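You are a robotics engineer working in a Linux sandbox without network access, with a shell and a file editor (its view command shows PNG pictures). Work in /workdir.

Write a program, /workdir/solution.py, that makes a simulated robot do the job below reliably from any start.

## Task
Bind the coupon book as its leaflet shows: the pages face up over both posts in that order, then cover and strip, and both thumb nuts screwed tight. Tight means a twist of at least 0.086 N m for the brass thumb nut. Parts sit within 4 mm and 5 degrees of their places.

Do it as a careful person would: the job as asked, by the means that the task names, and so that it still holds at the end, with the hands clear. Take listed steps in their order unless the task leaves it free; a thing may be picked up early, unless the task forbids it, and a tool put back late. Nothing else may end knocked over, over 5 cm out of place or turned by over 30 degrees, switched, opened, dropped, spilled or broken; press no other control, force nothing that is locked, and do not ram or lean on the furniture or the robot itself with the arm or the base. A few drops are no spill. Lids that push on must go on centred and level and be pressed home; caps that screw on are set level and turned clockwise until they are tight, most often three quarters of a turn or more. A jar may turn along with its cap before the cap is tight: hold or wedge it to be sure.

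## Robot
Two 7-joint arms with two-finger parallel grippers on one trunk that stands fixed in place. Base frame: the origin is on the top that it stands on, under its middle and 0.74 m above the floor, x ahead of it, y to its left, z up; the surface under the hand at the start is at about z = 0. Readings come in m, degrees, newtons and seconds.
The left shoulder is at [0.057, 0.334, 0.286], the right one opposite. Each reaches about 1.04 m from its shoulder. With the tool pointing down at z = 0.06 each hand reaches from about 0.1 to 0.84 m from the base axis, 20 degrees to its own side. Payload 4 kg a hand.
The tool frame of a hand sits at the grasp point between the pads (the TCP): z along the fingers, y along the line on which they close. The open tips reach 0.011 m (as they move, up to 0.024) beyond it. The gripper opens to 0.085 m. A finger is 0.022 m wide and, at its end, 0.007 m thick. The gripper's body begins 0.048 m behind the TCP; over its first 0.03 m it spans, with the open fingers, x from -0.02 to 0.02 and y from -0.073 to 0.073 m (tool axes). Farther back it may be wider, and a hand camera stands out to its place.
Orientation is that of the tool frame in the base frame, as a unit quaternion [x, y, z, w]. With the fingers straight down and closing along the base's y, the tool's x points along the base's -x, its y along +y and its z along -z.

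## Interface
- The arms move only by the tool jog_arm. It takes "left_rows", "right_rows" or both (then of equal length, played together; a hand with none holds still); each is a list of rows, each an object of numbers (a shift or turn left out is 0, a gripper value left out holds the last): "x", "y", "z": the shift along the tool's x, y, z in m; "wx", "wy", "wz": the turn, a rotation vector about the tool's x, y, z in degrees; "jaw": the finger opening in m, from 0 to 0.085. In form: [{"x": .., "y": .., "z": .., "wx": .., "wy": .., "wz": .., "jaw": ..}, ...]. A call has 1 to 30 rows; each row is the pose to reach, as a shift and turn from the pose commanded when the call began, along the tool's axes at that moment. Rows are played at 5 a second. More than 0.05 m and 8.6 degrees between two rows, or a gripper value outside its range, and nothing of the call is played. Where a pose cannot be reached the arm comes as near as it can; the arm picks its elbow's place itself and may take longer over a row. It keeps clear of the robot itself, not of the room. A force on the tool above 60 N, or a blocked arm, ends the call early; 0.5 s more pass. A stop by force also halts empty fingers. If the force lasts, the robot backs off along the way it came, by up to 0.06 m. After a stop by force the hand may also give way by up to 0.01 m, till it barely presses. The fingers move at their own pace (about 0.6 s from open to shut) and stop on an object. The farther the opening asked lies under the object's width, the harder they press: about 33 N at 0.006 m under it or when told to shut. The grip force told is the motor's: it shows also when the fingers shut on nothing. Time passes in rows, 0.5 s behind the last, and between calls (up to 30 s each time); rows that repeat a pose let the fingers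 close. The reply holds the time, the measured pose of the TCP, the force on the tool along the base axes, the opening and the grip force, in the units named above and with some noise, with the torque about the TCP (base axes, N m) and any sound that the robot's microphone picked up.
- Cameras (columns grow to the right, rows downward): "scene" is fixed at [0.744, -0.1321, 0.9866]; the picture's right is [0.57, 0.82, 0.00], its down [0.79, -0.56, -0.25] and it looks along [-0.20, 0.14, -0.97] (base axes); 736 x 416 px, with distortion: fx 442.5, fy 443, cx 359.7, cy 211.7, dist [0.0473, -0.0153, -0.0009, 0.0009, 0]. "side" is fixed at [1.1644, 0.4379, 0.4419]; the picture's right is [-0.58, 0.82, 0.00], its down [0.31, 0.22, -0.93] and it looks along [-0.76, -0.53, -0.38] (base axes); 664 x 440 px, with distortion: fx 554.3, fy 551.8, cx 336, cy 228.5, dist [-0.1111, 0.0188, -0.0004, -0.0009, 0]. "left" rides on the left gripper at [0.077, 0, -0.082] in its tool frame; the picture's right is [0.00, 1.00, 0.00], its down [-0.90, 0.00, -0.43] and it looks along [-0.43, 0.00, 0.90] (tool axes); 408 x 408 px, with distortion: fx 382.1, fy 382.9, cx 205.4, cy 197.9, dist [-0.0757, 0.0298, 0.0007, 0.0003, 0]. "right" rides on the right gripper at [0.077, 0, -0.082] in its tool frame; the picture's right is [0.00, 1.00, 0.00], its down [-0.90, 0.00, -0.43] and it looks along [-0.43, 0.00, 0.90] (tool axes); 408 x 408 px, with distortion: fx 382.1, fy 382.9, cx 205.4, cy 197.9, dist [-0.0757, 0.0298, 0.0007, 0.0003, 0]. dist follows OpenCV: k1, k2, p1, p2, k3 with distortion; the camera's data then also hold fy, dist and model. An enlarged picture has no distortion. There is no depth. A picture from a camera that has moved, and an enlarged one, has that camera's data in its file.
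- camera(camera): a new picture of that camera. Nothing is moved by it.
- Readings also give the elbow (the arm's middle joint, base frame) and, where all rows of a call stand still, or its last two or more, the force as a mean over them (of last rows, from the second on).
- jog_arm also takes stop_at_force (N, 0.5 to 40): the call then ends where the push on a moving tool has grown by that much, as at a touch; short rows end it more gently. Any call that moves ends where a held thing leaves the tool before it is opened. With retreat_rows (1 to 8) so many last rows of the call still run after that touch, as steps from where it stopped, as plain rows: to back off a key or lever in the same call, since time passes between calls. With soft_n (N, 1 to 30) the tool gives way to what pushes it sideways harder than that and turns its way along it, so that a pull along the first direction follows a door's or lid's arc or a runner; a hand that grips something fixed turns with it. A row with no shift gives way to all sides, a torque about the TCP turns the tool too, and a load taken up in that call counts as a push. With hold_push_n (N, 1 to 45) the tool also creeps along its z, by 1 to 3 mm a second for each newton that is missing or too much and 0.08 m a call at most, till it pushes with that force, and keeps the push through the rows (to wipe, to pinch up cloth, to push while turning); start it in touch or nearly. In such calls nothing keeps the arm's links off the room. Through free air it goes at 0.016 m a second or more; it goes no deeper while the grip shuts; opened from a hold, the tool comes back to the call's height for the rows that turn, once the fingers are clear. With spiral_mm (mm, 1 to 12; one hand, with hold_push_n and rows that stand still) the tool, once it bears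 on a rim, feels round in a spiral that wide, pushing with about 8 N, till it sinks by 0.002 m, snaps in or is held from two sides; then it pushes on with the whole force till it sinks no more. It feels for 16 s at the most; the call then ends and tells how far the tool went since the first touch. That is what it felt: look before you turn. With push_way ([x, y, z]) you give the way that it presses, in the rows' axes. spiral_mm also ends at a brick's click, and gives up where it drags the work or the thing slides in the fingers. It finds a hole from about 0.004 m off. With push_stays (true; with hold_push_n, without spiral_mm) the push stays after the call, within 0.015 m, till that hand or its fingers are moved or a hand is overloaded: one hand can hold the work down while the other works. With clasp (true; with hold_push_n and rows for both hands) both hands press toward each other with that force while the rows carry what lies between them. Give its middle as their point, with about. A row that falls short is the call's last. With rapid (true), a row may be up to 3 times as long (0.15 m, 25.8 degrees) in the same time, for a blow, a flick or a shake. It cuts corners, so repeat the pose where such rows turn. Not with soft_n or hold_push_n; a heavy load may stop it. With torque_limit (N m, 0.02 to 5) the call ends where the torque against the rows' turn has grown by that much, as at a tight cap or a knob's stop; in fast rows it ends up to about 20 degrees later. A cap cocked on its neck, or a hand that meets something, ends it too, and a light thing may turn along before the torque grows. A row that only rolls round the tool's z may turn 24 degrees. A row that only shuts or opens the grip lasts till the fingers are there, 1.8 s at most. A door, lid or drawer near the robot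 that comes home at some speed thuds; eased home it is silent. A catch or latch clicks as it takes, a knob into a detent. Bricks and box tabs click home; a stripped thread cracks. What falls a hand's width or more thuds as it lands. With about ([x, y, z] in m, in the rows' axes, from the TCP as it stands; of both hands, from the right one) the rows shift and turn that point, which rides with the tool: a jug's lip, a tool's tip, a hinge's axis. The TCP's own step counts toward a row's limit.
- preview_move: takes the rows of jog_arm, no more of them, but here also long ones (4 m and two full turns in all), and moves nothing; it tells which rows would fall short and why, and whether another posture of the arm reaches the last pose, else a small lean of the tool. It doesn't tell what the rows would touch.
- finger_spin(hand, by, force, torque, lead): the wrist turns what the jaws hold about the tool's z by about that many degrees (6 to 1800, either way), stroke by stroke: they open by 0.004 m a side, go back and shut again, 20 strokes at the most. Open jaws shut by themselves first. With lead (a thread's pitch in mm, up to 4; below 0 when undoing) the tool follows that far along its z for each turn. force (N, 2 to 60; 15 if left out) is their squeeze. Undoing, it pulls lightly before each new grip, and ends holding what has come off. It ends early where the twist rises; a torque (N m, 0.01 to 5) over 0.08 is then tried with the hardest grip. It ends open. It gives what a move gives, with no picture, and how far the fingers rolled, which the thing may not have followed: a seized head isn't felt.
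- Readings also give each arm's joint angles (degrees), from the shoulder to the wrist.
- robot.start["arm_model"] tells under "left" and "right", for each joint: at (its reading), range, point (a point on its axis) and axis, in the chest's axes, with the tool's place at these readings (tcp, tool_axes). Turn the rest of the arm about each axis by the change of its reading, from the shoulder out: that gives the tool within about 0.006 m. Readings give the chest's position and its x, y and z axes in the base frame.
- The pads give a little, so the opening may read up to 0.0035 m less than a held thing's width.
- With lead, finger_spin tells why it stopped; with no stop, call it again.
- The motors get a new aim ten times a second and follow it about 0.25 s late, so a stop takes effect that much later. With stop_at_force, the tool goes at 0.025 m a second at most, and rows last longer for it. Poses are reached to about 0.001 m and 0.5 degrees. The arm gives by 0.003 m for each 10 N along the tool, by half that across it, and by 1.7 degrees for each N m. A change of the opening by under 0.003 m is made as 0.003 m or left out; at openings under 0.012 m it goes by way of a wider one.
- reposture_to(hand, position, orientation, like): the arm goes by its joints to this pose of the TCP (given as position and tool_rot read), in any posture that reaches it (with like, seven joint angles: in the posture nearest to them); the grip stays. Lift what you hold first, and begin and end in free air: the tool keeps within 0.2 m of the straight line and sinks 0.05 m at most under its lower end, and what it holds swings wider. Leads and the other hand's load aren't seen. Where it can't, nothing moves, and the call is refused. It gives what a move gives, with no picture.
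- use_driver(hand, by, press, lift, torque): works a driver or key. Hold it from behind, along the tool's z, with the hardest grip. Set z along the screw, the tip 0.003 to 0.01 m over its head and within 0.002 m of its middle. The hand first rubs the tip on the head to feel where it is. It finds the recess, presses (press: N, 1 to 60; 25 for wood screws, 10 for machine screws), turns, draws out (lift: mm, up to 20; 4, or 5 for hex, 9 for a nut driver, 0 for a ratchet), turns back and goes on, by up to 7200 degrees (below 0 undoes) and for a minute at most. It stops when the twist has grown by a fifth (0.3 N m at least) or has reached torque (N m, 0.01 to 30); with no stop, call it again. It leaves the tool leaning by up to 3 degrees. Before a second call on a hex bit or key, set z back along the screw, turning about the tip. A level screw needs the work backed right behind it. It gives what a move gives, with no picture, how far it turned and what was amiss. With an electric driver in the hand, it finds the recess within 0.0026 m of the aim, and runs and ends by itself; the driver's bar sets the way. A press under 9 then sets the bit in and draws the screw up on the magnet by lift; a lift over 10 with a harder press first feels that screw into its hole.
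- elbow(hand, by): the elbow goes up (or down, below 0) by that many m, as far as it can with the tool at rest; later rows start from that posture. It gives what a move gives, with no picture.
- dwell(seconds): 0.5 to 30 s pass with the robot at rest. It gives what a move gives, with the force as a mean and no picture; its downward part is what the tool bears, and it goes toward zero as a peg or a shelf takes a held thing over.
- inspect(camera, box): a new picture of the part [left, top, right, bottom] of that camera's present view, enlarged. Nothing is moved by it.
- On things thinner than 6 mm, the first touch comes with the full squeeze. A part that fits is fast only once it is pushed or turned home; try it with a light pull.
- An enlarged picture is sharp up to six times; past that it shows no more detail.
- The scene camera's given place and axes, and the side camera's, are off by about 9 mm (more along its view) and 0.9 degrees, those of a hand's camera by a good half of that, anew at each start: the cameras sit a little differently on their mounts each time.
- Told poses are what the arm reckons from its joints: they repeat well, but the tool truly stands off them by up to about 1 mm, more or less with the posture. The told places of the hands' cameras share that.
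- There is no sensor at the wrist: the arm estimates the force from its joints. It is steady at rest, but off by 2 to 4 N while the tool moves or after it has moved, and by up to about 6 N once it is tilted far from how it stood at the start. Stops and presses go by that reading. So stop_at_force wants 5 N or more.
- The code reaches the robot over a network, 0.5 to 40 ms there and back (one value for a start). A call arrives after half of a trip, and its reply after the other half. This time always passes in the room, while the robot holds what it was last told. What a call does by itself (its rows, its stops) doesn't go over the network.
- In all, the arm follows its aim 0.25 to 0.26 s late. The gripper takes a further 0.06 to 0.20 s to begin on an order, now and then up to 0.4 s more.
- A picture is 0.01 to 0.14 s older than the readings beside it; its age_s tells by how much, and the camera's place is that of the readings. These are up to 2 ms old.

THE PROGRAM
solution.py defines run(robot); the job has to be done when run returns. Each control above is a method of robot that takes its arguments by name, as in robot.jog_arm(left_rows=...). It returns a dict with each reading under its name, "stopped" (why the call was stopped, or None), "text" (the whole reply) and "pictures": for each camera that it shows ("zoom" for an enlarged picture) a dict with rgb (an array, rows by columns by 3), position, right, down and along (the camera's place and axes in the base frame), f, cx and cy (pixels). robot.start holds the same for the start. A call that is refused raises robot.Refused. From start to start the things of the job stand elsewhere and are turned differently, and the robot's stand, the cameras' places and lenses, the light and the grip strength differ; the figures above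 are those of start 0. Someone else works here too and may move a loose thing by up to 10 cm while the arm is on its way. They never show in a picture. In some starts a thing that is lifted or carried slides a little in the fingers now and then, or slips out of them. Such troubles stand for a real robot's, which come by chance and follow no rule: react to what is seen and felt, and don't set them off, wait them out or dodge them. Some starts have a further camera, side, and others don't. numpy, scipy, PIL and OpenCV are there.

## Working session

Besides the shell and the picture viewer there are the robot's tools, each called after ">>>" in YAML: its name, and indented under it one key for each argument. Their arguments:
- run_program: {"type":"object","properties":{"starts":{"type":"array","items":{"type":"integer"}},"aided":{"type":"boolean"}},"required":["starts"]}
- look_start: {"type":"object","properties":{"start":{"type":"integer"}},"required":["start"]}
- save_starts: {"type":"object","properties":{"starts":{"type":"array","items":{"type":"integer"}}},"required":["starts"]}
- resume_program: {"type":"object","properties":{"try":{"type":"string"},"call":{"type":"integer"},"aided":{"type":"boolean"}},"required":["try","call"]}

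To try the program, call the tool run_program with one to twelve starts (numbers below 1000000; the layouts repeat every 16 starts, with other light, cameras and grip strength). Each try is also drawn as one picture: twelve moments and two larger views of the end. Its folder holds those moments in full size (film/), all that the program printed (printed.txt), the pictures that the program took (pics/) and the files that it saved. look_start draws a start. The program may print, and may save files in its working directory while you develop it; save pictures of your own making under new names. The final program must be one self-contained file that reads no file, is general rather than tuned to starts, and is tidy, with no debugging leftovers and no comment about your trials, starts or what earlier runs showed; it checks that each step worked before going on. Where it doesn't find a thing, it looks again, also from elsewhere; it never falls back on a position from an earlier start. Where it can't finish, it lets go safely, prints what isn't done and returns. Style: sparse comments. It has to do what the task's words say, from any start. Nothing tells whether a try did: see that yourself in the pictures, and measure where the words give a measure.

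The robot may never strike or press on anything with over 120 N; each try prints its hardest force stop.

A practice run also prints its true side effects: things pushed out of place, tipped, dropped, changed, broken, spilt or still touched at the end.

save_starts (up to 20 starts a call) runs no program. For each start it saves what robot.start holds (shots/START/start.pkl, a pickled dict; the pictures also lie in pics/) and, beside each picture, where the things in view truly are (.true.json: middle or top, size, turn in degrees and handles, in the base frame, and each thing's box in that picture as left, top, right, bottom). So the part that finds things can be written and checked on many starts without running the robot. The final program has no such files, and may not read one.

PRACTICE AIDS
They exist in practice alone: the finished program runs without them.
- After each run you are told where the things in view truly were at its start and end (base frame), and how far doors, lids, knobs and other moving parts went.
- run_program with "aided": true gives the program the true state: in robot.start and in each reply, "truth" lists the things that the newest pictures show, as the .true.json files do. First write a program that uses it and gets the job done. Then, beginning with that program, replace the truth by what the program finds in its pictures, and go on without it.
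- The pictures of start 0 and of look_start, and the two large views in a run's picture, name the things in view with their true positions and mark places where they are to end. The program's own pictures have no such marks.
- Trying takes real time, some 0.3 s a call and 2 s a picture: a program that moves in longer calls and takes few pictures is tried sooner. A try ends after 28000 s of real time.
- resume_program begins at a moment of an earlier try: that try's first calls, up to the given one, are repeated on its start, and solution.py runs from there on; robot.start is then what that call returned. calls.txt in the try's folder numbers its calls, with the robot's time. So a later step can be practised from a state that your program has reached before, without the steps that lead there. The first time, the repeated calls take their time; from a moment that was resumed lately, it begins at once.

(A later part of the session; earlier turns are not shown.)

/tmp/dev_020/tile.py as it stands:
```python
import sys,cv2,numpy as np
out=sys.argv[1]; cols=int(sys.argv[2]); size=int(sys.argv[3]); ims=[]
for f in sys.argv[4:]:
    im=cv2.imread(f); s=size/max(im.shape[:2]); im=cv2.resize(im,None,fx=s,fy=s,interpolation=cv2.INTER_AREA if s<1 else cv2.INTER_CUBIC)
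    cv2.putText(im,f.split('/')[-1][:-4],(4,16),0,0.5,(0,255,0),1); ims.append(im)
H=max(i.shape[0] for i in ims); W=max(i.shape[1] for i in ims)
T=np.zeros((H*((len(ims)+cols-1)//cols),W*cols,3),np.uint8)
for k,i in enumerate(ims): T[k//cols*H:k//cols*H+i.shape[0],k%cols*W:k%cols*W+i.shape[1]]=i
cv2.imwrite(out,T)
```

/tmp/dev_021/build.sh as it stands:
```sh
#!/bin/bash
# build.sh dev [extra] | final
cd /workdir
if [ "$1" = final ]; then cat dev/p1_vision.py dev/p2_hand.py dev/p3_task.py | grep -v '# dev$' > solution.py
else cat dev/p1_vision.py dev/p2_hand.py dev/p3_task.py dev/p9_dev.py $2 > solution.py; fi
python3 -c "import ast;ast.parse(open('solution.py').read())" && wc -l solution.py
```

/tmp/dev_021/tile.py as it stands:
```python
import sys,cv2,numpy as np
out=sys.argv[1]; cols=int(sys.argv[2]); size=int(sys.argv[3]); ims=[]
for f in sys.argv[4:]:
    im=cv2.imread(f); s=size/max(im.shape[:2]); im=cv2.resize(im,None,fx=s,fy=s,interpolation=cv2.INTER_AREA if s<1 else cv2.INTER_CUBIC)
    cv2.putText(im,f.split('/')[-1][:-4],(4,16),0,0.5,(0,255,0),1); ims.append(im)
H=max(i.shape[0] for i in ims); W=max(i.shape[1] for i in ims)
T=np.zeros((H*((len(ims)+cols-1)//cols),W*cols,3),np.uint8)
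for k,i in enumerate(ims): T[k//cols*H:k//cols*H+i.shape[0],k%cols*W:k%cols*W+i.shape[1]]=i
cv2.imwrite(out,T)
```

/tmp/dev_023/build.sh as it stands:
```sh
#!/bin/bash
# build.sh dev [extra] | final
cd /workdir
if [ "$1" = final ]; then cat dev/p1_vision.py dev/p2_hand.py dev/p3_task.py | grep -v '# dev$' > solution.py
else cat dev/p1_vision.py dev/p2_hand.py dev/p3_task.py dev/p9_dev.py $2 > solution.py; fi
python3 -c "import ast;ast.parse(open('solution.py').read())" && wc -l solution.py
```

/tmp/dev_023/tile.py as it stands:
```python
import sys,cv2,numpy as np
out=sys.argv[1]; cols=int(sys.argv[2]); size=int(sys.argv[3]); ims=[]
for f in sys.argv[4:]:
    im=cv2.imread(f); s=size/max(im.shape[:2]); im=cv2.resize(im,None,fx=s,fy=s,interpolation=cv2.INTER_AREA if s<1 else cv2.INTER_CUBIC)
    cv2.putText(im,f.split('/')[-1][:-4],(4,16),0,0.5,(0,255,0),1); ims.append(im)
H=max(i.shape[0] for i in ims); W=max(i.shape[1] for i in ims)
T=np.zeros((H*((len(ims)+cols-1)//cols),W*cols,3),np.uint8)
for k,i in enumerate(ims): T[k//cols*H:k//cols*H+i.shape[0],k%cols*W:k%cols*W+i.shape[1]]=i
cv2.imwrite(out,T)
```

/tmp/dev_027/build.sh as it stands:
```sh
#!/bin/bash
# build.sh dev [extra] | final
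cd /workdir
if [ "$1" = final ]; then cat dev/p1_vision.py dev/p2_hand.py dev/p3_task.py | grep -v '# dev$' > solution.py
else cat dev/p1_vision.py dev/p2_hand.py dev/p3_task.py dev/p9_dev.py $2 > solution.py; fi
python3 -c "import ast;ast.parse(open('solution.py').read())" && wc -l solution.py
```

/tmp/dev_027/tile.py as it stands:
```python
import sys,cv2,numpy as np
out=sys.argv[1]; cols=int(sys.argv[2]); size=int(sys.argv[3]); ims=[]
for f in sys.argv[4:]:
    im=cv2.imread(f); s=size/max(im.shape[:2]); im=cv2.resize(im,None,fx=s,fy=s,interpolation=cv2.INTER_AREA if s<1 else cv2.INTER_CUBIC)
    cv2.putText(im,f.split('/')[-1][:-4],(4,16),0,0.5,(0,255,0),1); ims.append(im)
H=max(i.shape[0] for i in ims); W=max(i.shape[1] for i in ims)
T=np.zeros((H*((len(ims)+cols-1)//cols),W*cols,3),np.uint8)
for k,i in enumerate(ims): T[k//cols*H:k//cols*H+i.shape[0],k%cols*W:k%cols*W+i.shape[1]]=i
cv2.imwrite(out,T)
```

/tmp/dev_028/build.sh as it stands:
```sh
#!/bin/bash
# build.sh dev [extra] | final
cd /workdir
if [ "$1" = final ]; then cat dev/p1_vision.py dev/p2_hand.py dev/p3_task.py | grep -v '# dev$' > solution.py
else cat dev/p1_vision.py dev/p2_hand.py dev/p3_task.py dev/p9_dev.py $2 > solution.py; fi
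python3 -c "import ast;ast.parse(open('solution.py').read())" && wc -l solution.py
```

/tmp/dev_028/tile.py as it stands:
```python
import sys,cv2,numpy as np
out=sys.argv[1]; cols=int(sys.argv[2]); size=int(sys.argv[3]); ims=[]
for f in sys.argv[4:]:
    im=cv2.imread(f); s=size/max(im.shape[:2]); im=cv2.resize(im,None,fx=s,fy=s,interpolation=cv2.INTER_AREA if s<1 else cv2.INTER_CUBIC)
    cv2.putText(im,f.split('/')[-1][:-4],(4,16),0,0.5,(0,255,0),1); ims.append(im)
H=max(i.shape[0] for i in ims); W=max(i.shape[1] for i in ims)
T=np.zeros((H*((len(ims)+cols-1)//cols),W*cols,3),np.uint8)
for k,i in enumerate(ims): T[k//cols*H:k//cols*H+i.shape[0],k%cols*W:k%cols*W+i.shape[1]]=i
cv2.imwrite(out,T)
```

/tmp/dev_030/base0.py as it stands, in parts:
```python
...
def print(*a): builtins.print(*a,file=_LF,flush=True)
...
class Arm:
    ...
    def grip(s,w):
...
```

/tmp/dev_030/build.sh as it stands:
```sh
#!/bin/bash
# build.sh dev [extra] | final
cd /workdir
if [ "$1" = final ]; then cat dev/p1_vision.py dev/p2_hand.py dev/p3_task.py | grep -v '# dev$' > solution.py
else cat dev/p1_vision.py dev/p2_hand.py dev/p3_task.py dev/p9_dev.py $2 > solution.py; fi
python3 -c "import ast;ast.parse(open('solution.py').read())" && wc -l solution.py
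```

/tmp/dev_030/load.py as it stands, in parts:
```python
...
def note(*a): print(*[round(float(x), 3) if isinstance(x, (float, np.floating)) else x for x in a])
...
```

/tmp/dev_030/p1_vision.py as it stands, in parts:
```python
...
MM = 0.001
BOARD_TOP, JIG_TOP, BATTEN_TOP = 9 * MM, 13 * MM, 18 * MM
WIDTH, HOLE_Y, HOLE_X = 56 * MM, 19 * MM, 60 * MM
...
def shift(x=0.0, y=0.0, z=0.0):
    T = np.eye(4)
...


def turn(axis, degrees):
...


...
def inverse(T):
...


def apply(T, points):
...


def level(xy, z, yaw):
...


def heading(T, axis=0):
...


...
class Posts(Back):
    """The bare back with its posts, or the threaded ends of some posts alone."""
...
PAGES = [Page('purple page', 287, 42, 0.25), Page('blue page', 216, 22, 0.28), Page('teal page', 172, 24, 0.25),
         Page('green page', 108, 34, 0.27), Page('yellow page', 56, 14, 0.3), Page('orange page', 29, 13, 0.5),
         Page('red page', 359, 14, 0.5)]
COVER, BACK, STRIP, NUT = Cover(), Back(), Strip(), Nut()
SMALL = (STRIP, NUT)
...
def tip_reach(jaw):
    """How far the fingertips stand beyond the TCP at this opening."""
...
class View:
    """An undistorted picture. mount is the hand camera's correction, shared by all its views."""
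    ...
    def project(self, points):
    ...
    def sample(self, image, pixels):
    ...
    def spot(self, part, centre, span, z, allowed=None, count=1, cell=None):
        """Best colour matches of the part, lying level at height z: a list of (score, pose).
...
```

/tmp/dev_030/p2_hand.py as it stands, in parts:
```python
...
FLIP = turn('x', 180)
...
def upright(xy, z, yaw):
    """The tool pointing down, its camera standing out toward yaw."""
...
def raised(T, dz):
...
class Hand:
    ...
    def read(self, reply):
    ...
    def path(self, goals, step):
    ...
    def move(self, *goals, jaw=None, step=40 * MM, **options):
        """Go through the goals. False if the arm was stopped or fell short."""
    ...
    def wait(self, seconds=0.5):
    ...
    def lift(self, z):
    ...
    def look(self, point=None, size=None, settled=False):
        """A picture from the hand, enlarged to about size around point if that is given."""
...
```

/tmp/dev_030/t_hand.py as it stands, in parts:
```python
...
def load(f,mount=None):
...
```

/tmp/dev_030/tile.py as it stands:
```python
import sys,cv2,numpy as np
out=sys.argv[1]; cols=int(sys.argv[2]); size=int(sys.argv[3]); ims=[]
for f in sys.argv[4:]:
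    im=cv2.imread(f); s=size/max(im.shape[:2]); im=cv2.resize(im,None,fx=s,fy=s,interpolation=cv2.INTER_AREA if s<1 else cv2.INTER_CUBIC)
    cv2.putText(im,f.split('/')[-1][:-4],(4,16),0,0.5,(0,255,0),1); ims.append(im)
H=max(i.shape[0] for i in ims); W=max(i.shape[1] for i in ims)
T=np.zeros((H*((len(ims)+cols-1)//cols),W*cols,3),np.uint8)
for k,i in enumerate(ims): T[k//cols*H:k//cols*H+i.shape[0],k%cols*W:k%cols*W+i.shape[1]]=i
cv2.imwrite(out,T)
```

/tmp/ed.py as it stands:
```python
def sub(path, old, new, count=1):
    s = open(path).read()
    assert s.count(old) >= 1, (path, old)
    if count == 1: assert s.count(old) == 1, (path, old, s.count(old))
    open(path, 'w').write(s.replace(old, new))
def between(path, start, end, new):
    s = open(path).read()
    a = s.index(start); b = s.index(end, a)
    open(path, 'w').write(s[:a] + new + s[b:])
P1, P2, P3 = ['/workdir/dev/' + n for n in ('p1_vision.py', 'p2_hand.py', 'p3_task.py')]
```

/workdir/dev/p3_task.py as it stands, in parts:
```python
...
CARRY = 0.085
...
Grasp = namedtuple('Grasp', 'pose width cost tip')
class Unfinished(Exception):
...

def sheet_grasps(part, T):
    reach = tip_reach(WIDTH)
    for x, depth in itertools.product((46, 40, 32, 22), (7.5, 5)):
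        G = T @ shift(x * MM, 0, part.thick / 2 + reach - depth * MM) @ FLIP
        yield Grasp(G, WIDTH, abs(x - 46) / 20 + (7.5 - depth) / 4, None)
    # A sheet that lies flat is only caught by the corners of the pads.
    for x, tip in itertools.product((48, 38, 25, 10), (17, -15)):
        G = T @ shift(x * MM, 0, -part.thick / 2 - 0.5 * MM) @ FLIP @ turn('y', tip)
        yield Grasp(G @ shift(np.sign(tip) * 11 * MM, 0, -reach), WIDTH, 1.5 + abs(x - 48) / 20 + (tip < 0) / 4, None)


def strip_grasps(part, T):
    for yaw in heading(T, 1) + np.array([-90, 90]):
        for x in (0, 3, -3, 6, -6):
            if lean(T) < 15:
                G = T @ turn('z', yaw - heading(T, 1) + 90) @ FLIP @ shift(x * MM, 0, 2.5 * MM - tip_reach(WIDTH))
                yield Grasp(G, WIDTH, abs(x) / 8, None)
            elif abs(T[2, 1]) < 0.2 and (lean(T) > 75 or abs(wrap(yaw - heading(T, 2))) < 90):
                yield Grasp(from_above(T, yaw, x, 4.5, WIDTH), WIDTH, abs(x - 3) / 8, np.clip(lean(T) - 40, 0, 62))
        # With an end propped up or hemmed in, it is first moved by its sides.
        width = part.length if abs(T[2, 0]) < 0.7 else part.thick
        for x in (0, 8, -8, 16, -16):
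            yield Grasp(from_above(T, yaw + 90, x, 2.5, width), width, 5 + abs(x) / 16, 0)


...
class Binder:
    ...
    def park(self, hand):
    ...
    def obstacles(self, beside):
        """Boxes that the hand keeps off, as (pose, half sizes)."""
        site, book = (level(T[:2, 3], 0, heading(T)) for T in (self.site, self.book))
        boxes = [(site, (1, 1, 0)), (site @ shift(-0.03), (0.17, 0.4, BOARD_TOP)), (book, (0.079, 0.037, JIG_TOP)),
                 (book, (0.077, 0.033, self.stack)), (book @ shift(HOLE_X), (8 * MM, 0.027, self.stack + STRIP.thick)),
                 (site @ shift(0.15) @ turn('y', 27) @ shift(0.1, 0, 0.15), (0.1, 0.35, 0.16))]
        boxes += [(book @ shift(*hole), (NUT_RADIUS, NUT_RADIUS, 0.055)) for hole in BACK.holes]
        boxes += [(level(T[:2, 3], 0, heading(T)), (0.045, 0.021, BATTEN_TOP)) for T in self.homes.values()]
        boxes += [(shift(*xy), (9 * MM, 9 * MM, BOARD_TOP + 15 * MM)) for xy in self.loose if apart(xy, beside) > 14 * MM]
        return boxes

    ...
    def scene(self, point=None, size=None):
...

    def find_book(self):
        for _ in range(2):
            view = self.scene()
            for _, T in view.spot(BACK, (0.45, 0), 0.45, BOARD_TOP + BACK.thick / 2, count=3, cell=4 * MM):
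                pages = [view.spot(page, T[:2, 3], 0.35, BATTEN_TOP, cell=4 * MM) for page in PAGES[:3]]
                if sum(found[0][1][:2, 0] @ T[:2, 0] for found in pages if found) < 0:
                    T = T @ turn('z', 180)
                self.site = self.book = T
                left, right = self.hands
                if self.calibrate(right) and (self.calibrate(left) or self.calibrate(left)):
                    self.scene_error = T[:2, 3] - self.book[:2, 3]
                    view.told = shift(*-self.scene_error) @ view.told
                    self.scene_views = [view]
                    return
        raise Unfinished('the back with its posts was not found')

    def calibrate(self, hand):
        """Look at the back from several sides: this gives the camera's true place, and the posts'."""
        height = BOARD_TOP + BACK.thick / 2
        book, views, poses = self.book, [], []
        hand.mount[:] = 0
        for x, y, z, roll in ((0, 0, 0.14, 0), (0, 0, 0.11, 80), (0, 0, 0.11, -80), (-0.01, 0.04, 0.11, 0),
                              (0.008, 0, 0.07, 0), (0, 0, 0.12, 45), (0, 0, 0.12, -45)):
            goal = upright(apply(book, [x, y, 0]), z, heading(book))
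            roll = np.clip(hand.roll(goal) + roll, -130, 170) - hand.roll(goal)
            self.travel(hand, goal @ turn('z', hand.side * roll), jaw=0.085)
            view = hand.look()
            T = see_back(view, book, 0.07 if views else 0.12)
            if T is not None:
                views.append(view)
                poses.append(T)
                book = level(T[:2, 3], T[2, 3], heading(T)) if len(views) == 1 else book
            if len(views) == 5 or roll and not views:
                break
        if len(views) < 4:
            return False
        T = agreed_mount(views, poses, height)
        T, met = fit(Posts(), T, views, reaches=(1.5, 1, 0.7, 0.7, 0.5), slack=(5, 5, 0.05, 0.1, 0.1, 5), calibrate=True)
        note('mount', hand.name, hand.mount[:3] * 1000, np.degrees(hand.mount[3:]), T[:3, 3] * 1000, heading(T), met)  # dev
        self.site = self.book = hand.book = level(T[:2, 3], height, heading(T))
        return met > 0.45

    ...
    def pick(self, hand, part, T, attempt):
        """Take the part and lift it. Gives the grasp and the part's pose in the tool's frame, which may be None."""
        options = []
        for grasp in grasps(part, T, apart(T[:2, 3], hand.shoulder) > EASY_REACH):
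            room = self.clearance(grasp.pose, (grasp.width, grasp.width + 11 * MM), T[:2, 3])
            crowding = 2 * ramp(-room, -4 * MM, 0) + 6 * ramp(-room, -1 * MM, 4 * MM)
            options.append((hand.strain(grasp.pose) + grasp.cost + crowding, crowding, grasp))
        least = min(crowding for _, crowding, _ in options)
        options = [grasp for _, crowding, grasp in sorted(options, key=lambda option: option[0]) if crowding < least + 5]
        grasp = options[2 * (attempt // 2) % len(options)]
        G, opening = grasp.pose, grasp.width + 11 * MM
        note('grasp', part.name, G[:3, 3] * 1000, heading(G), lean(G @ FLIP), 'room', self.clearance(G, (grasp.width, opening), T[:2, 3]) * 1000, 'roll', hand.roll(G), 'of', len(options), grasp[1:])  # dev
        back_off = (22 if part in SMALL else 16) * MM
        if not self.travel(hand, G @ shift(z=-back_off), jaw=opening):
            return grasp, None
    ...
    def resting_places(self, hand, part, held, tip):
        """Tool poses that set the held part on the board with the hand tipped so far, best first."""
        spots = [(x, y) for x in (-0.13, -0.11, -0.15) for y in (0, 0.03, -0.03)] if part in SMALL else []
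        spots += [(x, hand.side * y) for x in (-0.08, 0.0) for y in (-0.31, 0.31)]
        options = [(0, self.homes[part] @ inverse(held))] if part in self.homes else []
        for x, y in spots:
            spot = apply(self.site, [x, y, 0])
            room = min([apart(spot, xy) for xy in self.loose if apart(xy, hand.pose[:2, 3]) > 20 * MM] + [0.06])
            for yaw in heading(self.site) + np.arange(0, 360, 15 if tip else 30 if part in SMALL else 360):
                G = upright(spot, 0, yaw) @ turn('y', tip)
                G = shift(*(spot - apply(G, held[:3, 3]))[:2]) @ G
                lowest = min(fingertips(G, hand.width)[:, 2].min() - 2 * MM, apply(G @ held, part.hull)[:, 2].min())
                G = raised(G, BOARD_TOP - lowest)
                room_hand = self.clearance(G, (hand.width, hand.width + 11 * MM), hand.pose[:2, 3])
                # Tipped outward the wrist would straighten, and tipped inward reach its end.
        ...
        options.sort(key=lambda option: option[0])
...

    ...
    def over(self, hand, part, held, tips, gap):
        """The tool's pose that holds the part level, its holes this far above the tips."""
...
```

View /workdir/runs/031_start634575/pics/009_zoom.png

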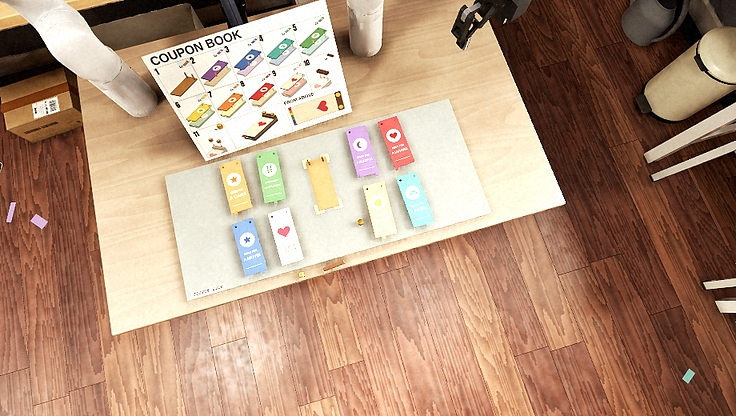

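```bash
cd /workdir && ls runs/031_start634575/pics shots/634575 shots/634575/pics; python3 - <<'E'
import json
t=json.load(open('shots/634575/pics/000_scene.true.json'))
for x in t['things']: print(x['name'],x['centre'],x.get('yaw'),x.get('box'))
E
python3 dev/tile.py /tmp/a.png 2 500 shots/634575/pics/000_*.png
```

```text
runs/031_start634575/pics:
000_left.json
000_left.png
000_right.json
000_right.png
000_scene.json
000_scene.png
000_side.json
000_side.png
009_zoom.json
009_zoom.png
010_zoom.json
010_zoom.png

shots/634575:
pics
start.pkl

shots/634575/pics:
000_left.json
000_left.png
000_left.true.json
000_right.json
000_right.png
000_right.true.json
000_scene.json
000_scene.png
000_scene.true.json
000_side.json
000_side.png
000_side.true.json
purple coupon page [0.389, 0.225, 0.019] 88.0 [343, 126, 377, 179]
blue coupon page [0.555, -0.12, 0.019] 93.0 [230, 218, 266, 276]
teal coupon page [0.556, 0.32, 0.019] 92.0 [393, 173, 431, 228]
green coupon page [0.388, -0.025, 0.019] 87.0 [254, 150, 284, 204]
yellow coupon page [0.556, 0.225, 0.019] 87.0 [361, 183, 393, 239]
orange coupon page [0.388, -0.12, 0.019] 92.0 [218, 160, 251, 216]
red coupon page [0.389, 0.32, 0.019] 93.0 [375, 117, 411, 172]
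cream heart cover [0.552, -0.025, 0.02] 92.0 [267, 208, 302, 266]
walnut binding strip [0.657, 0.073, 0.008] -85.0 [321, 260, 343, 271]
brass thumb nut [0.656, -0.011, 0.007] 86.0 [296, 272, 303, 278]
brass thumb nut [0.57, 0.168, 0.015] -98.0 [355, 220, 361, 226]
coupon book leaflet [0.178, 0.017, 0.133] 94.0 [137, -2, 349, 162]
coupon book back [0.44, 0.1, 0.027] 90.0 [304, 157, 336, 212]
coupon book board [0.47, 0.1, 0.009] 90.0 [163, 102, 488, 302]
```

```bash
cd /workdir && cat > dev/t_col.py <<'E'
import sys,pickle,json,time,os; sys.path.insert(0,'dev')
from p1_vision import *
np.set_printoptions(precision=2,suppress=True,linewidth=170)
def und(p):
    K=np.array([[p['f'],0,p['cx']],[0,p['fy'],p['cy']],[0,0,1]]); K2=K.copy(); K2[1,1]=p['f']
    return dict(p,rgb=cv2.undistort(p['rgb'],K,p['dist'],None,K2))
starts=sorted(int(s) for s in os.listdir('shots'))
if __name__=='__main__':
  for s in starts:
    v=View(und(pickle.load(open(f'shots/{s}/start.pkl','rb'))['pictures']['scene']))
    th=json.load(open(f'shots/{s}/pics/000_scene.true.json'))['things']
    line=f'{s:6d} '
    for part in PAGES+[BACK]:
        t=[t for t in th if part.name.split()[0] in t['name']]
        if not t: line+='   ---------   |'; continue
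        t=t[0]
        part.enough=-9
        f=v.spot(part,t['centre'][:2],0.035,0.02 if part is not BACK else 0.011,count=1,cell=4*MM)
        sc,T=f[0]
        pts=[[x*MM,y*MM,0] for x in (-55,-45,-35,-25) for y in (-20,-10,0,10,20)]
        hsv=cv2.cvtColor(v.sample(v.rgb,v.project(apply(T,pts))[None])/255,cv2.COLOR_RGB2HSV)[0]
        h,sa,va=np.median(hsv,0)
        line+=f"{sc:.2f} {h:3.0f} {sa*100:2.0f} {va*100:3.0f}|"
    print(line,flush=True)
E
python3 dev/t_col.py
```

```text
     0 0.87 277 31  75|0.85 219 44  83|0.77 188 31  82|0.81 110 30  66|0.77  58 40 100|0.46  31 58  95|0.82   3 66  88|0.84  36 55  96|
     1 0.87 274 35  76|0.85 219 51  71|0.79 185 40  76|0.83 119 29  67|0.80  56 43  90|0.82  33 58  87|0.86 357 59  78|0.85  39 43  76|
     2 0.87 271 32  87|0.81 217 47  88|0.79 181 34  91|0.82 124 30  74|0.89  60 33 100|0.78  34 56  98|0.84 358 58  91|0.92  38 47  87|
     3 0.93 273 31  83|0.81 219 40  85|0.78 186 33  83|0.78 112 27  75|0.82  62 33  98|0.69  37 52  98|0.82   3 57  91|0.90  40 48  88|
     4 0.86 275 36  63|0.87 216 44  74|0.77 185 39  68|0.80 121 26  65|0.73  60 37  78|0.80  35 50  77|0.81 359 61  69|0.83  39 45  69|
     5 0.84 277 36  66|0.84 220 40  80|0.81 186 35  77|0.79 112 32  59|0.60  54 46 100|0.43  25 71  95|0.79   1 61  74|0.84  34 56  82|
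     6 0.87 271 29  86|0.70 217 48  83|0.80 185 36  87|0.80 120 29  73|0.84  61 37 100|0.51  32 61  95|0.85 359 56  89|0.84  40 43  85|
     7 0.83 287 36  47|0.85 216 35  93|0.74 171 21  99|0.80 112 24  84|0.52  60 34 100|0.53  43 44  99|0.79   1 59  75|0.73  34 54  75|
     8 0.82 268 33  83|0.77 218 45  79|0.67 190 38  86|0.81 119 29  68|0.73  64 35  93|0.73  33 52  88|0.76 358 52  84|0.80  40 44  75|
     9 0.92 274 33  82|0.85 217 42  88|0.77 186 37  82|0.78 117 25  77|0.86  58 40 100|0.68  38 51  99|0.83   2 58  88|0.92  38 47  90|
    10 0.90 275 34  72|0.88 218 44  75|0.81 184 41  68|0.81 115 29  65|0.74  50 49  96|0.71  31 57  94|0.83 359 62  70|0.89  38 47  77|
    11 0.86 271 33  84|0.87 218 45  81|0.78 184 39  78|0.77 122 25  73|0.65  50 59  87|0.78  35 57  92|0.82   2 61  89|0.87  39 46  82|
    12 0.85 275 27  89|0.83 216 37  90|0.76 181 32  88|0.75 119 24  81|0.80  60 30 100|0.71  39 50  99|0.75   2 52  96|0.89  38 47  99|
    13 0.85 274 32  65|0.72 216 44  70|0.76 186 36  71|0.78 118 30  56|0.70  67 33  76|0.71  28 52  68|0.80 359 52  68|0.88  40 44  66|
    14 0.90 276 33  73|0.81 216 43  80|0.86 185 35  79|0.84 114 31  66|0.78  64 31  88|0.53  26 50  18|0.82   1 53  77|0.85  41 42  76|
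    15 0.82 271 32  83|0.85 217 45  87|0.76 187 39  83|0.84 120 28  74|0.83  60 44  99|0.75  36 57  98|0.78 359 54  78|0.88  40 45  79|
  2001 0.81 274 34  77|0.86 218 42  83|0.80 183 42  73|0.82 121 28  70|0.83  61 41  89|0.85  33 54  88|0.86 359 64  74|0.88  39 43  78|
  2002 0.64 298 19  98|0.76 210 28  98|0.64 180 20  99|0.82  93 29  99|0.31  60 19 100|0.25  50 26  98|0.69   4 42  93|0.09  58  8 100|
  2003 0.88 274 34  83|0.79 218 45  85|0.77 182 32  86|0.79 118 28  73|0.82  60 38 100|0.76  34 57  98|0.80   2 57  91|0.92  39 48  85|
  2004 0.89 278 35  67|0.86 219 40  77|0.50  30 41  22|0.60 112 31  65|0.71  53 55  83|0.66  30 61  80|0.81   0 58  69|0.86  40 48  71|
  2005 0.85 276 33  75|0.63 216 38  87|0.82 185 36  82|0.83 116 30  70|0.86  56 37 100|0.59  22 13  41|0.85   1 57  81|0.89  37 47  93|
  2006 0.89 276 33  86|0.84 216 32  95|0.78 170 24  99|0.84 114 28  77|0.74  60 25 100|0.59  33 36  65|0.80   3 58  95|0.85  43 47 100|
  2007 0.86 274 33  83|0.86 220 42  86|0.78 185 43  69|0.82 114 29  73|0.78  50 58 100|0.75  37 59  99|0.82   3 63  98|   ---------   |
  2008 0.83 271 36  85|0.77 220 48  80|0.71 187 38  88|0.81 120 31  69|0.82  59 42  99|0.76  29 60  94|0.79 358 51  92|0.88  38 48  81|
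  2009 0.81 274 40  72|0.81 221 45  76|0.65 188 41  72|0.79 117 31  63|0.72  53 51  97|0.72  31 63  96|0.74   1 66  62|0.86  37 50  71|
  2010 0.86 276 32  92|0.81 218 52  87|0.80 179 34  97|0.78 125 27  84|0.85  60 36 100|0.58  40 52  99|0.81   1 49  94|0.89  40 44 100|
  2011 0.78 272 38  75|0.81 219 44  82|0.70 186 38  79|0.78 121 28  69|0.63  49 58  96|0.80  31 55  98|0.78 358 57  78|0.83  33 55  66|
  2012 0.79 274 28  91|0.80 218 45  89|0.77 172 31  97|0.80 119 27  77|0.77  60 33  99|0.66  39 56  97|0.73   3 46  92|0.90  38 52 100|
  2013 0.87 276 35  67|0.78 219 43  77|0.74 187 36  77|0.76 113 31  61|0.75  61 36  86|0.47  26 34   8|0.79 179 55  69|0.87  40 46  73|
  2014 0.83 274 39  74|0.51 220 44  85|0.75 187 37  83|0.50  74 30  53|0.75  60 47 100|0.38  25 27  58|0.79 359 61  73|0.87  37 51  87|
  2015 0.89 278 31  75|0.87 217 40  83|0.80 185 33  81|0.71 113 24  74|0.71  65 28  91|0.44  38 49  89|0.81   2 53  84|0.84  40 47  76|
  2016 0.86 274 38  78|0.75 222 51  76|0.76 188 40  81|0.73 114 32  62|0.81  57 48 100|0.44  26 50  95|0.81   2 60  90|0.89  37 51  84|
  2017 0.84 274 37  71|0.83 221 46  70|0.72 186 43  70|0.82 112 33  61|0.75  55 48  89|0.81  32 60  88|0.82 359 55  71|0.88  39 47  71|
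  2018 0.90 274 32  84|0.81 215 42  89|0.78 183 30  90|0.83 123 28  74|0.78  62 27  98|0.78  33 54  94|0.83 358 56  89|0.83  39 44  80|
  2019 0.85 275 37  80|0.82 218 50  83|0.81 184 42  81|0.84 122 30  72|0.78  57 48 100|0.78  32 60  98|0.77 359 68  68|0.93  36 49  83|
  2020 0.89 276 41  73|0.84 214 37  98|0.83 177 29  99|0.82 117 26  84|0.71  60 27 100|0.60  43 46  98|0.85 359 66  75|0.87  34 53  77|
  2021 0.86 277 33  82|0.60 218 44  87|0.80 176 27  91|0.79 112 31  72|0.79  60 32 100|0.49  31 38  70|0.79   4 63  95|0.88  39 50  99|
  2022 0.84 274 33  78|0.66 217 45  85|0.76 188 34  87|0.76 114 30  67|0.70  66 32  96|0.47 190  7  76|0.81 359 52  78|0.86  40 43  79|
  2023 0.91 272 33  80|0.91 218 43  83|0.83 182 43  71|0.82 115 28  72|0.74  52 57  91|0.72  37 55  90|0.83   2 52  83|0.84  41 45  77|
  2024 0.81 269 32  86|0.80 218 47  84|0.76 182 29  92|0.81 121 29  71|0.78  60 30 100|0.76  31 59  97|0.77 357 53  83|0.92  39 47  81|
  2025 0.72 268 27  87|0.53 217 45  83|0.74 186 28  90|0.51 122 27  72|0.39  70 22  93|0.50  33 56  86|0.68 358 47  86|0.64  40 41  80|
  2026 0.85 274 33  80|0.84 216 41  83|0.76 185 39  79|0.78 116 28  72|0.76  54 49  91|0.73  27 63  79|0.81 359 53  81|0.88  38 49  73|
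  2027 0.85 273 36  82|0.82 217 44  92|0.81 175 26  99|0.80 117 28  78|0.74  56 62 100|0.68  39 59  99|0.80   3 64  94|0.66  42 51 100|
  2028 0.90 275 33  82|0.87 219 45  85|0.78 186 37  82|0.55 116 27  74|0.82  59 44 100|0.76  36 58  99|0.76   2 60  94|0.77  37 29  26|
  2029 0.82 274 38  70|0.80 219 47  77|0.71 187 40  81|0.76 116 33  57|0.69  57 45 100|0.57  26 67  87|0.79 359 63  74|0.84  37 51  75|
  2030 0.88 273 35  80|0.60 215 39  91|0.79 185 35  86|0.81 119 29  72|0.80  60 34 100|0.52  31 38  76|0.84 359 59  77|0.88  39 45  91|
  2031 0.86 273 36  79|0.79 220 47  84|0.73 183 30  89|0.80 116 33  66|0.79  60 34 100|0.73  29 64  98|0.83   1 59  89|0.87  36 52  78|
  2032 0.85 278 41  62|0.70 220 46  76|0.78 186 42  73|0.81 112 37  54|0.61  52 50  99|0.43  24 55   6|0.83   1 67  68|0.86  38 49  70|
  2033 0.84 272 39  77|0.88 220 48  79|0.70 187 44  73|0.82 118 33  66|0.79  55 51 100|0.78  30 64  97|0.81 358 58  73|0.88  38 48  79|
  2034 0.82 271 32  69|0.74 220 45  67|0.63 190 34  73|0.78 115 31  57|0.44  78 22  75|0.72  32 56  69|0.76 358 52  68|0.87  40 47  64|
  2035 0.86 272 33  82|0.80 222 49  74|0.69 188 42  76|0.82 112 30  70|0.78  54 52  99|0.74  37 57  98|0.81   3 61  92|0.89  38 54  91|
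  2036 0.85 274 35  76|0.83 215 40  93|0.78 185 37  86|0.79 124 27  79|0.72  60 40 100|0.76  37 53  99|0.82 359 59  76|0.90  38 46  85|
  2037 0.89 275 33  79|0.81 218 42  85|0.81 185 35  83|0.80 119 26  75|0.86  57 41  99|0.71  35 56  99|0.81   2 58  91|0.88  36 50  96|
  2038 0.86 273 37  74|0.63 218 49  84|0.76 186 42  81|0.83 119 33  65|0.83  59 45  95|0.53 220  5  84|0.84 358 61  74|0.91  39 45  78|
 31337 0.80 270 33  88|0.76 218 47  91|0.70 186 36  89|0.82 120 29  73|0.76  61 36 100|0.70  36 54  98|0.75 180 50  87|0.88  39 47  81|
123457 0.87 274 41  74|0.80 223 54  68|0.73 189 41  79|0.83 112 28  73|0.73  58 49  99|0.68  38 60  99|0.85 358 60  73|0.88  36 56  93|
240014 0.89 276 43  52|0.70 220 45  63|0.74 187 39  61|0.79 114 36  46|0.73  57 43  68|0.54  25 60   9|0.85 358 67  56|0.88  37 50  59|
412333 0.88 273 35  79|0.68 218 49  76|0.81 185 38  83|0.69 117 29  66|0.86  60 41  95|0.49  28 64  78|0.88 359 60  79|0.90  40 45  78|
500002 0.90 275 29  84|0.86 219 41  81|0.79 183 30  84|0.78 113 27  74|0.84  59 34 100|0.75  35 54  99|0.80   4 56  95|0.93  37 52  93|
634575 0.69 283 19  96|0.75 211 25  98|0.57 180 18  99|0.74 104 25  93|0.29  60 11  99|0.30  37 27  73|0.76   4 43  92|0.41  49 22  90|
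777780 0.92 279 39  65|0.90 219 44  78|0.80 187 41  68|0.87 111 31  67|0.72  55 43  94|0.83  34 61  89|0.81   2 56  81|0.89  39 48  74|
999983 0.82 272 34  85|0.80 218 47  85|0.75 181 25  93|0.83 121 28  73|0.73  60 28 100|0.81  31 62  99|0.81 359 60  83|0.89  38 48  86|
```

View /tmp/a.png

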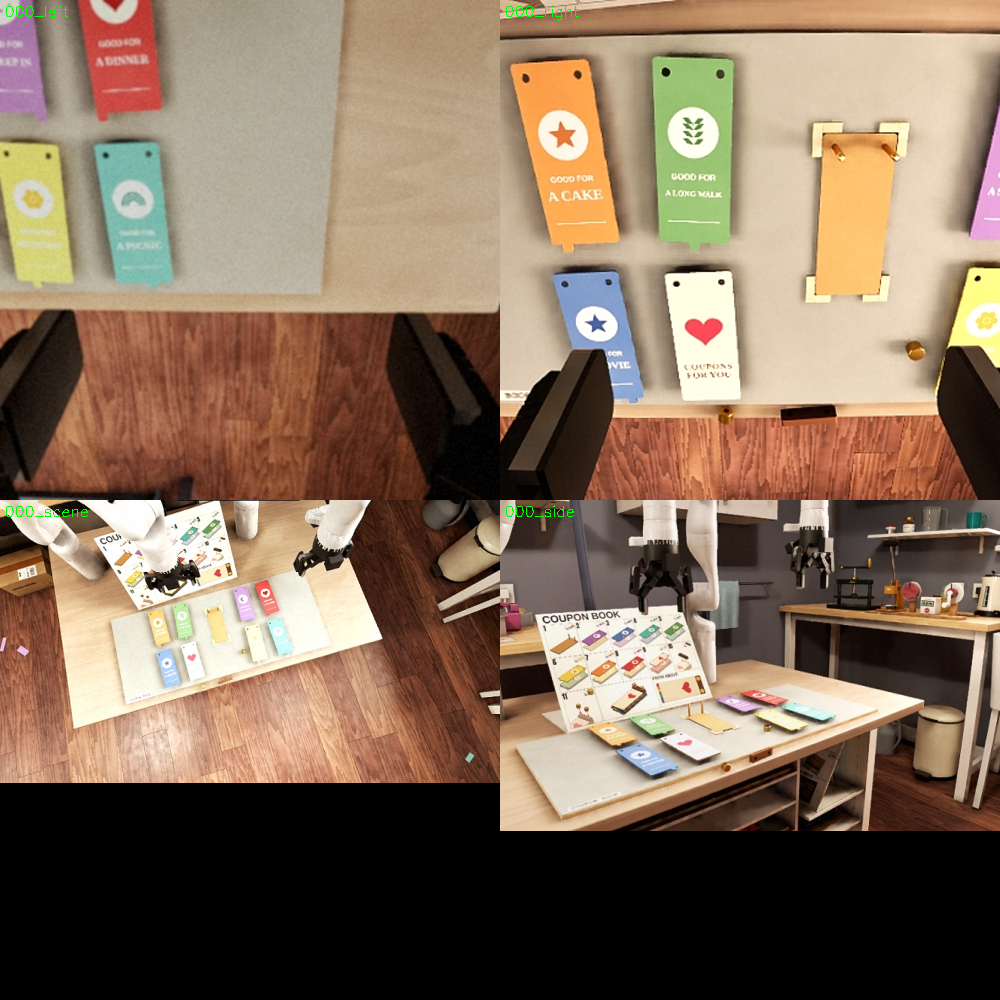

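```bash
cd /workdir && python3 - <<'E'
import json
for s in range(16):
    t=json.load(open(f'shots/{s}/pics/000_scene.true.json'))['things']
    print(s,[(x['name'][12:],x['centre'],x['yaw']) for x in t if 'book back' in x['name'] or 'leaflet' in x['name']])
E
ls runs/031_start412333/pics | sed -n '1,400p' | grep png | tr '\n' ' '; ls runs/031_start412333/film
```

```text
0 [('leaflet', [0.284, 0.242, 0.133], 47.0), ('back', [0.453, 0.042, 0.027], 45.0)]
1 [('leaflet', [0.233, 0.245, 0.133], 45.0), ('back', [0.453, 0.042, 0.027], 45.0)]
2 [('leaflet', [0.176, 0.037, 0.133], 95.0), ('back', [0.44, 0.1, 0.027], 90.0)]
3 [('leaflet', [0.174, 0.023, 0.133], 96.0), ('back', [0.44, 0.1, 0.027], 90.0)]
4 [('leaflet', [0.241, -0.183, 0.133], 135.0), ('back', [0.453, -0.042, 0.027], 135.0)]
5 [('leaflet', [0.269, 0.238, 0.133], 48.0), ('back', [0.453, 0.042, 0.027], 45.0)]
6 [('leaflet', [0.238, 0.19, 0.133], 44.0), ('back', [0.453, 0.042, 0.027], 45.0)]
7 [('back', [0.453, -0.042, 0.027], 135.0), ('leaflet', [0.26, -0.226, 0.133], 133.0)]
8 [('leaflet', [0.17, 0.034, 0.133], 89.0), ('back', [0.44, 0.1, 0.027], 90.0)]
9 [('leaflet', [0.156, 0.03, 0.133], 90.0), ('back', [0.44, 0.1, 0.027], 90.0)]
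10 [('leaflet', [0.222, 0.252, 0.133], 45.0), ('back', [0.453, 0.042, 0.027], 45.0)]
11 [('back', [0.417, -0.007, 0.027], 135.0), ('leaflet', [0.23, -0.192, 0.133], 139.0)]
12 [('back', [0.44, -0.1, 0.027], 90.0), ('leaflet', [0.176, -0.063, 0.133], 90.0)]
13 [('leaflet', [0.275, 0.237, 0.133], 40.0), ('back', [0.453, 0.042, 0.027], 45.0)]
14 [('leaflet', [0.256, 0.222, 0.133], 48.0), ('back', [0.453, 0.042, 0.027], 45.0)]
15 [('leaflet', [0.178, 0.017, 0.133], 94.0), ('back', [0.44, 0.1, 0.027], 90.0)]
000_left.png 000_right.png 000_scene.png 000_side.png 009_zoom.png 014_zoom.png 018_zoom.png 022_zoom.png 025_zoom.png 029_zoom.png 037_zoom.png 041_zoom.png 045_zoom.png 049_zoom.png 052_zoom.png 056_zoom.png 059_zoom.png 068_zoom.png 069_zoom.png 076_zoom.png 081_zoom.png 088_zoom.png 091_zoom.png 100_zoom.png 101_zoom.png 107_zoom.png 113_zoom.png 119_zoom.png 123_zoom.png 131_zoom.png 132_zoom.png 138_zoom.png 144_zoom.png 147_zoom.png 150_zoom.png 158_zoom.png 159_zoom.png 166_zoom.png 171_zoom.png 174_zoom.png 178_zoom.png 185_zoom.png 186_zoom.png 193_zoom.png 198_zoom.png 204_zoom.png 207_zoom.png 216_zoom.png 219_zoom.png 222_zoom.png 226_zoom.png 229_zoom.png 232_zoom.png 241_zoom.png 244_zoom.png 252_zoom.png 256_zoom.png 268_zoom.png 271_zoom.png 276_zoom.png 279_zoom.png 288_zoom.png 291_zoom.png 297_zoom.png 300_zoom.png 309_zoom.png 312_zoom.png 317_zoom.png 320_zoom.png 329_zoom.png 332_zoom.png 337_zoom.png 340_zoom.png 00_0s.png
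01_46s.png
02_66s.png
03_88s.png
04_116s.png
05_144s.png
06_181s.png
07_215s.png
08_273s.png
09_340s.png
10_402s.png
11_482s.png
```

```bash
cd /workdir && P=runs/031_start412333/pics; python3 dev/tile.py /tmp/a.png 3 480 $P/204_zoom.png $P/216_zoom.png $P/219_zoom.png $P/222_zoom.png $P/226_zoom.png $P/337_zoom.png
```

```text
(no output)
```

View /tmp/a.png

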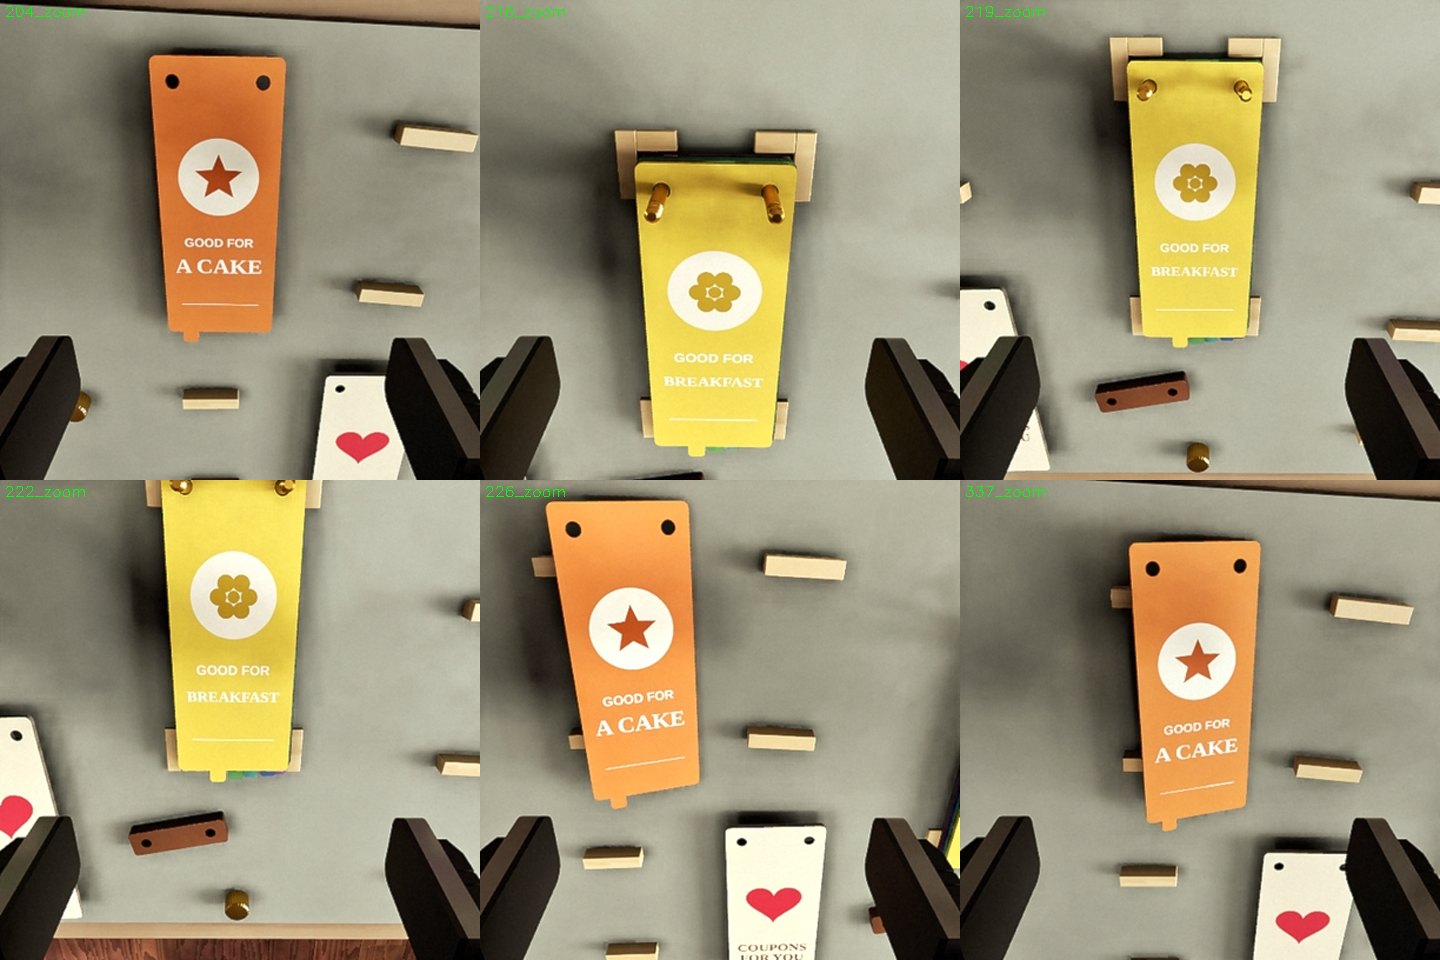

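```bash
cd /workdir && cp -r dev /tmp/dev_031 && cat > /tmp/e1.py <<'E'
exec(open('/tmp/ed.py').read())
between(P3, 'def sheet_grasps(part, T):', 'def strip_grasps', '''def by_corner(part, T, x, tip, width):
    """The tool tipped over a sheet, x mm ahead of its middle, with a corner of the pads just below it."""
    G = T @ shift(x * MM, 0, -part.thick / 2 - 0.5 * MM) @ FLIP @ turn('y', tip)
    return G @ shift(np.sign(tip) * 11 * MM, 0, -tip_reach(width))


def sheet_grasps(part, T):
    for x, depth in itertools.product((46, 40, 32, 22), (7.5, 5)):
        G = T @ shift(x * MM, 0, part.thick / 2 + tip_reach(WIDTH) - depth * MM) @ FLIP
        yield Grasp(G, WIDTH, abs(x - 46) / 20 + (7.5 - depth) / 4, None)
    # A sheet that lies flat is only caught by the corners of the pads.
    for x, tip in itertools.product((48, 38, 25, 10), (17, -15)):
        yield Grasp(by_corner(part, T, x, tip, WIDTH), WIDTH, 1.5 + abs(x - 48) / 20 + (tip < 0) / 4, None)
    # One that slopes down to a long edge is taken between level fingers, at the height of that edge.
    roll = np.arctan2(T[2, 1], T[2, 2])
    low = raised(T, -abs(T[2, 1]) * WIDTH / 2) @ turn('x', -np.degrees(roll))
    width = WIDTH * np.cos(roll) + part.thick * abs(np.sin(roll))
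    for x, tip in itertools.product((0, 15, -15, 30, 48) if abs(roll) > 0.06 else (), (17, -15)):
        yield Grasp(by_corner(part, low, x, tip, width), width, 2.5 + abs(x) / 30, 0)


''')
sub(P3, '''        boxes += [(level(T[:2, 3], 0, heading(T)), (0.045, 0.021, BATTEN_TOP)) for T in self.homes.values()]
''', '''        boxes += [(level(T[:2, 3], 0, heading(T)) @ shift(x), (7 * MM, 0.021, BATTEN_TOP))
                  for T in self.homes.values() for x in (-0.04, 0.04)]
''')
sub(P3, '''        options = [(0, self.homes[part] @ inverse(held))] if part in self.homes else []
''', '''        options = []
        if part in self.homes:
            unrolled = held @ turn('x', np.degrees(np.arctan(held[1, 2] / held[1, 1])))
            options.append((0, self.homes[part] @ inverse(unrolled)))
''')
between(P3, '    def find_book(self):', '    def calibrate(self, hand):', '''    def overviews(self):
        """Wide views of the table. Glare can blind the scene camera, so the hands look too."""
        yield self.scene()
        for y, hand in itertools.product((0.08, 0.3), self.hands):
            for either in self.hands:
                self.park(either)
            hand.move(upright((0.4, y * hand.side), hand.rest[2, 3], 180), jaw=0.085)
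            view = hand.look()
            hand.move(hand.rest)
            yield view
        yield self.scene()

    def find_book(self):
        left, right = self.hands
        for view in self.overviews():
            for _, T in view.spot(BACK, (0.45, 0), 0.45, BOARD_TOP + BACK.thick / 2, count=3, cell=4 * MM):
                # The posts' end lies the same way as the pages' holes, or else toward the robot.
                pages = [view.spot(page, T[:2, 3], 0.35, BATTEN_TOP, cell=4 * MM) for page in PAGES[:3]]
                if T[:2, 0] @ (sum(found[0][1][:2, 0] for found in pages if found) - T[:2, 3]) < 0:
                    T = T @ turn('z', 180)
                note('back candidate', T[:3, 3] * 1000, heading(T), [len(p) for p in pages])  # dev
                self.site = self.book = T
                if self.calibrate(right) and (self.calibrate(left) or self.calibrate(left)):
                    if view.tool is None:
                        self.scene_error = T[:2, 3] - self.book[:2, 3]
                    return
        raise Unfinished('the back with its posts was not found')

''')
E
python3 /tmp/e1.py && cat > /tmp/m.py <<'E'
exec(open('/workdir/dev/load.py').read())
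import json
p=json.load(open('/workdir/runs/031_start412333/pics/226_zoom.json'))
print(p)
def ground(u,v,z):
    k=408/480
    ray=np.array(p['along'])+np.array(p['right'])*(u*k-p['cx'])/p['f']+np.array(p['down'])*(v*k-p['cy'])/p['f']
    return (np.array(p['position'])+ray*(z-p['position'][2])/ray[2])*1000
a=[ground(u-480,v-480,0.018) for u,v in ((766,552),(846,557),(764,568),(845,573),(748,727),(815,731),(747,738),(814,742))]
print(np.array(a)); print(np.linalg.norm(a[0]-a[1]),np.linalg.norm(a[0]-a[2]),np.linalg.norm(np.mean(a[:4],0)-np.mean(a[4:],0)))
E
python3 /tmp/m.py; python3 -c "
import cv2;print(cv2.imread('/workdir/runs/031_start412333/pics/226_zoom.png').shape)"
```

```text
{'position': [0.2596, 0.0086, 0.2112], 'right': [0.7079, 0.7063, 0.0014], 'down': [0.6375, -0.6397, 0.4294], 'along': [0.3042, -0.303, -0.9031], 'f': 368.6, 'cx': 205.5, 'cy': 198.0, 'age_s': 0.034}
[[285.03   9.78  18.  ]
 [310.36  32.25  18.  ]
 [289.15   4.83  18.  ]
 [315.2   27.93  18.  ]
 [339.5  -52.46  18.  ]
 [365.04 -30.21  18.  ]
 [343.69 -57.15  18.  ]
 [369.57 -34.65  18.  ]]
33.86599458574479 6.43629430210385 82.79325754095593
(408, 408, 3)
```

```bash
cd /workdir && python3 - <<'E'
exec(open('/tmp/ed.py').read())
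sub(P3, "@ shift(x), (7 * MM, 0.021, BATTEN_TOP))", "@ shift(x), (6 * MM, 0.02, BATTEN_TOP))")
sub(P3, "for x in (-0.04, 0.04)]", "for x in (-0.042, 0.042)]")
E
cat > dev/x6.py <<'E'


_thread = Binder.thread
def _dropping(self, hand, part, held, posts):
    rng = self.__dict__.setdefault('rng', np.random.default_rng(int(self.robot.start['pictures']['scene']['rgb'].sum()) % 100000))
    done = self.__dict__.setdefault('done', set())
    if part not in SMALL and part.name not in done:
        done.add(part.name)
        T = hand.pose @ held
        if len(done) % 2:
            off = T[:3, :2] @ [rng.uniform(-0.012, 0.012), rng.choice([-1, 1]) * rng.uniform(0.019, 0.036)]
            hand.move(shift(*off) @ hand.aim @ turn('z', rng.uniform(-8, 8)), step=0.015)
            note('INJECT side drop', part.name, off * 1000)
        else:
            goal = self.over(hand, part, held, apply(hand.book, Posts().tips), 14 * MM)
            share = rng.uniform(0.05, 0.85)
            hand.lift(CARRY)
            off = (goal - hand.aim)[:2, 3] * share
            hand.move(shift(*off) @ hand.aim @ turn('z', rng.uniform(-8, 8)), step=0.025)
            note('INJECT carry drop', part.name, share, off * 1000)
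        hand.grip(part.width + 8 * MM); hand.wait(); hand.move(raised(hand.aim, 0.03)); hand.grip(part.width - 6 * MM)
    return _thread(self, hand, part, held, posts)
Binder.thread = _dropping
_bind = Binder.bind
def _sheets_only(self, part, posts):
    if part is STRIP:
        raise Unfinished('test ends here')
    return _bind(self, part, posts)
Binder.bind = _sheets_only
E
dev/build.sh dev dev/x6.py
```

```text
1593 solution.py
```

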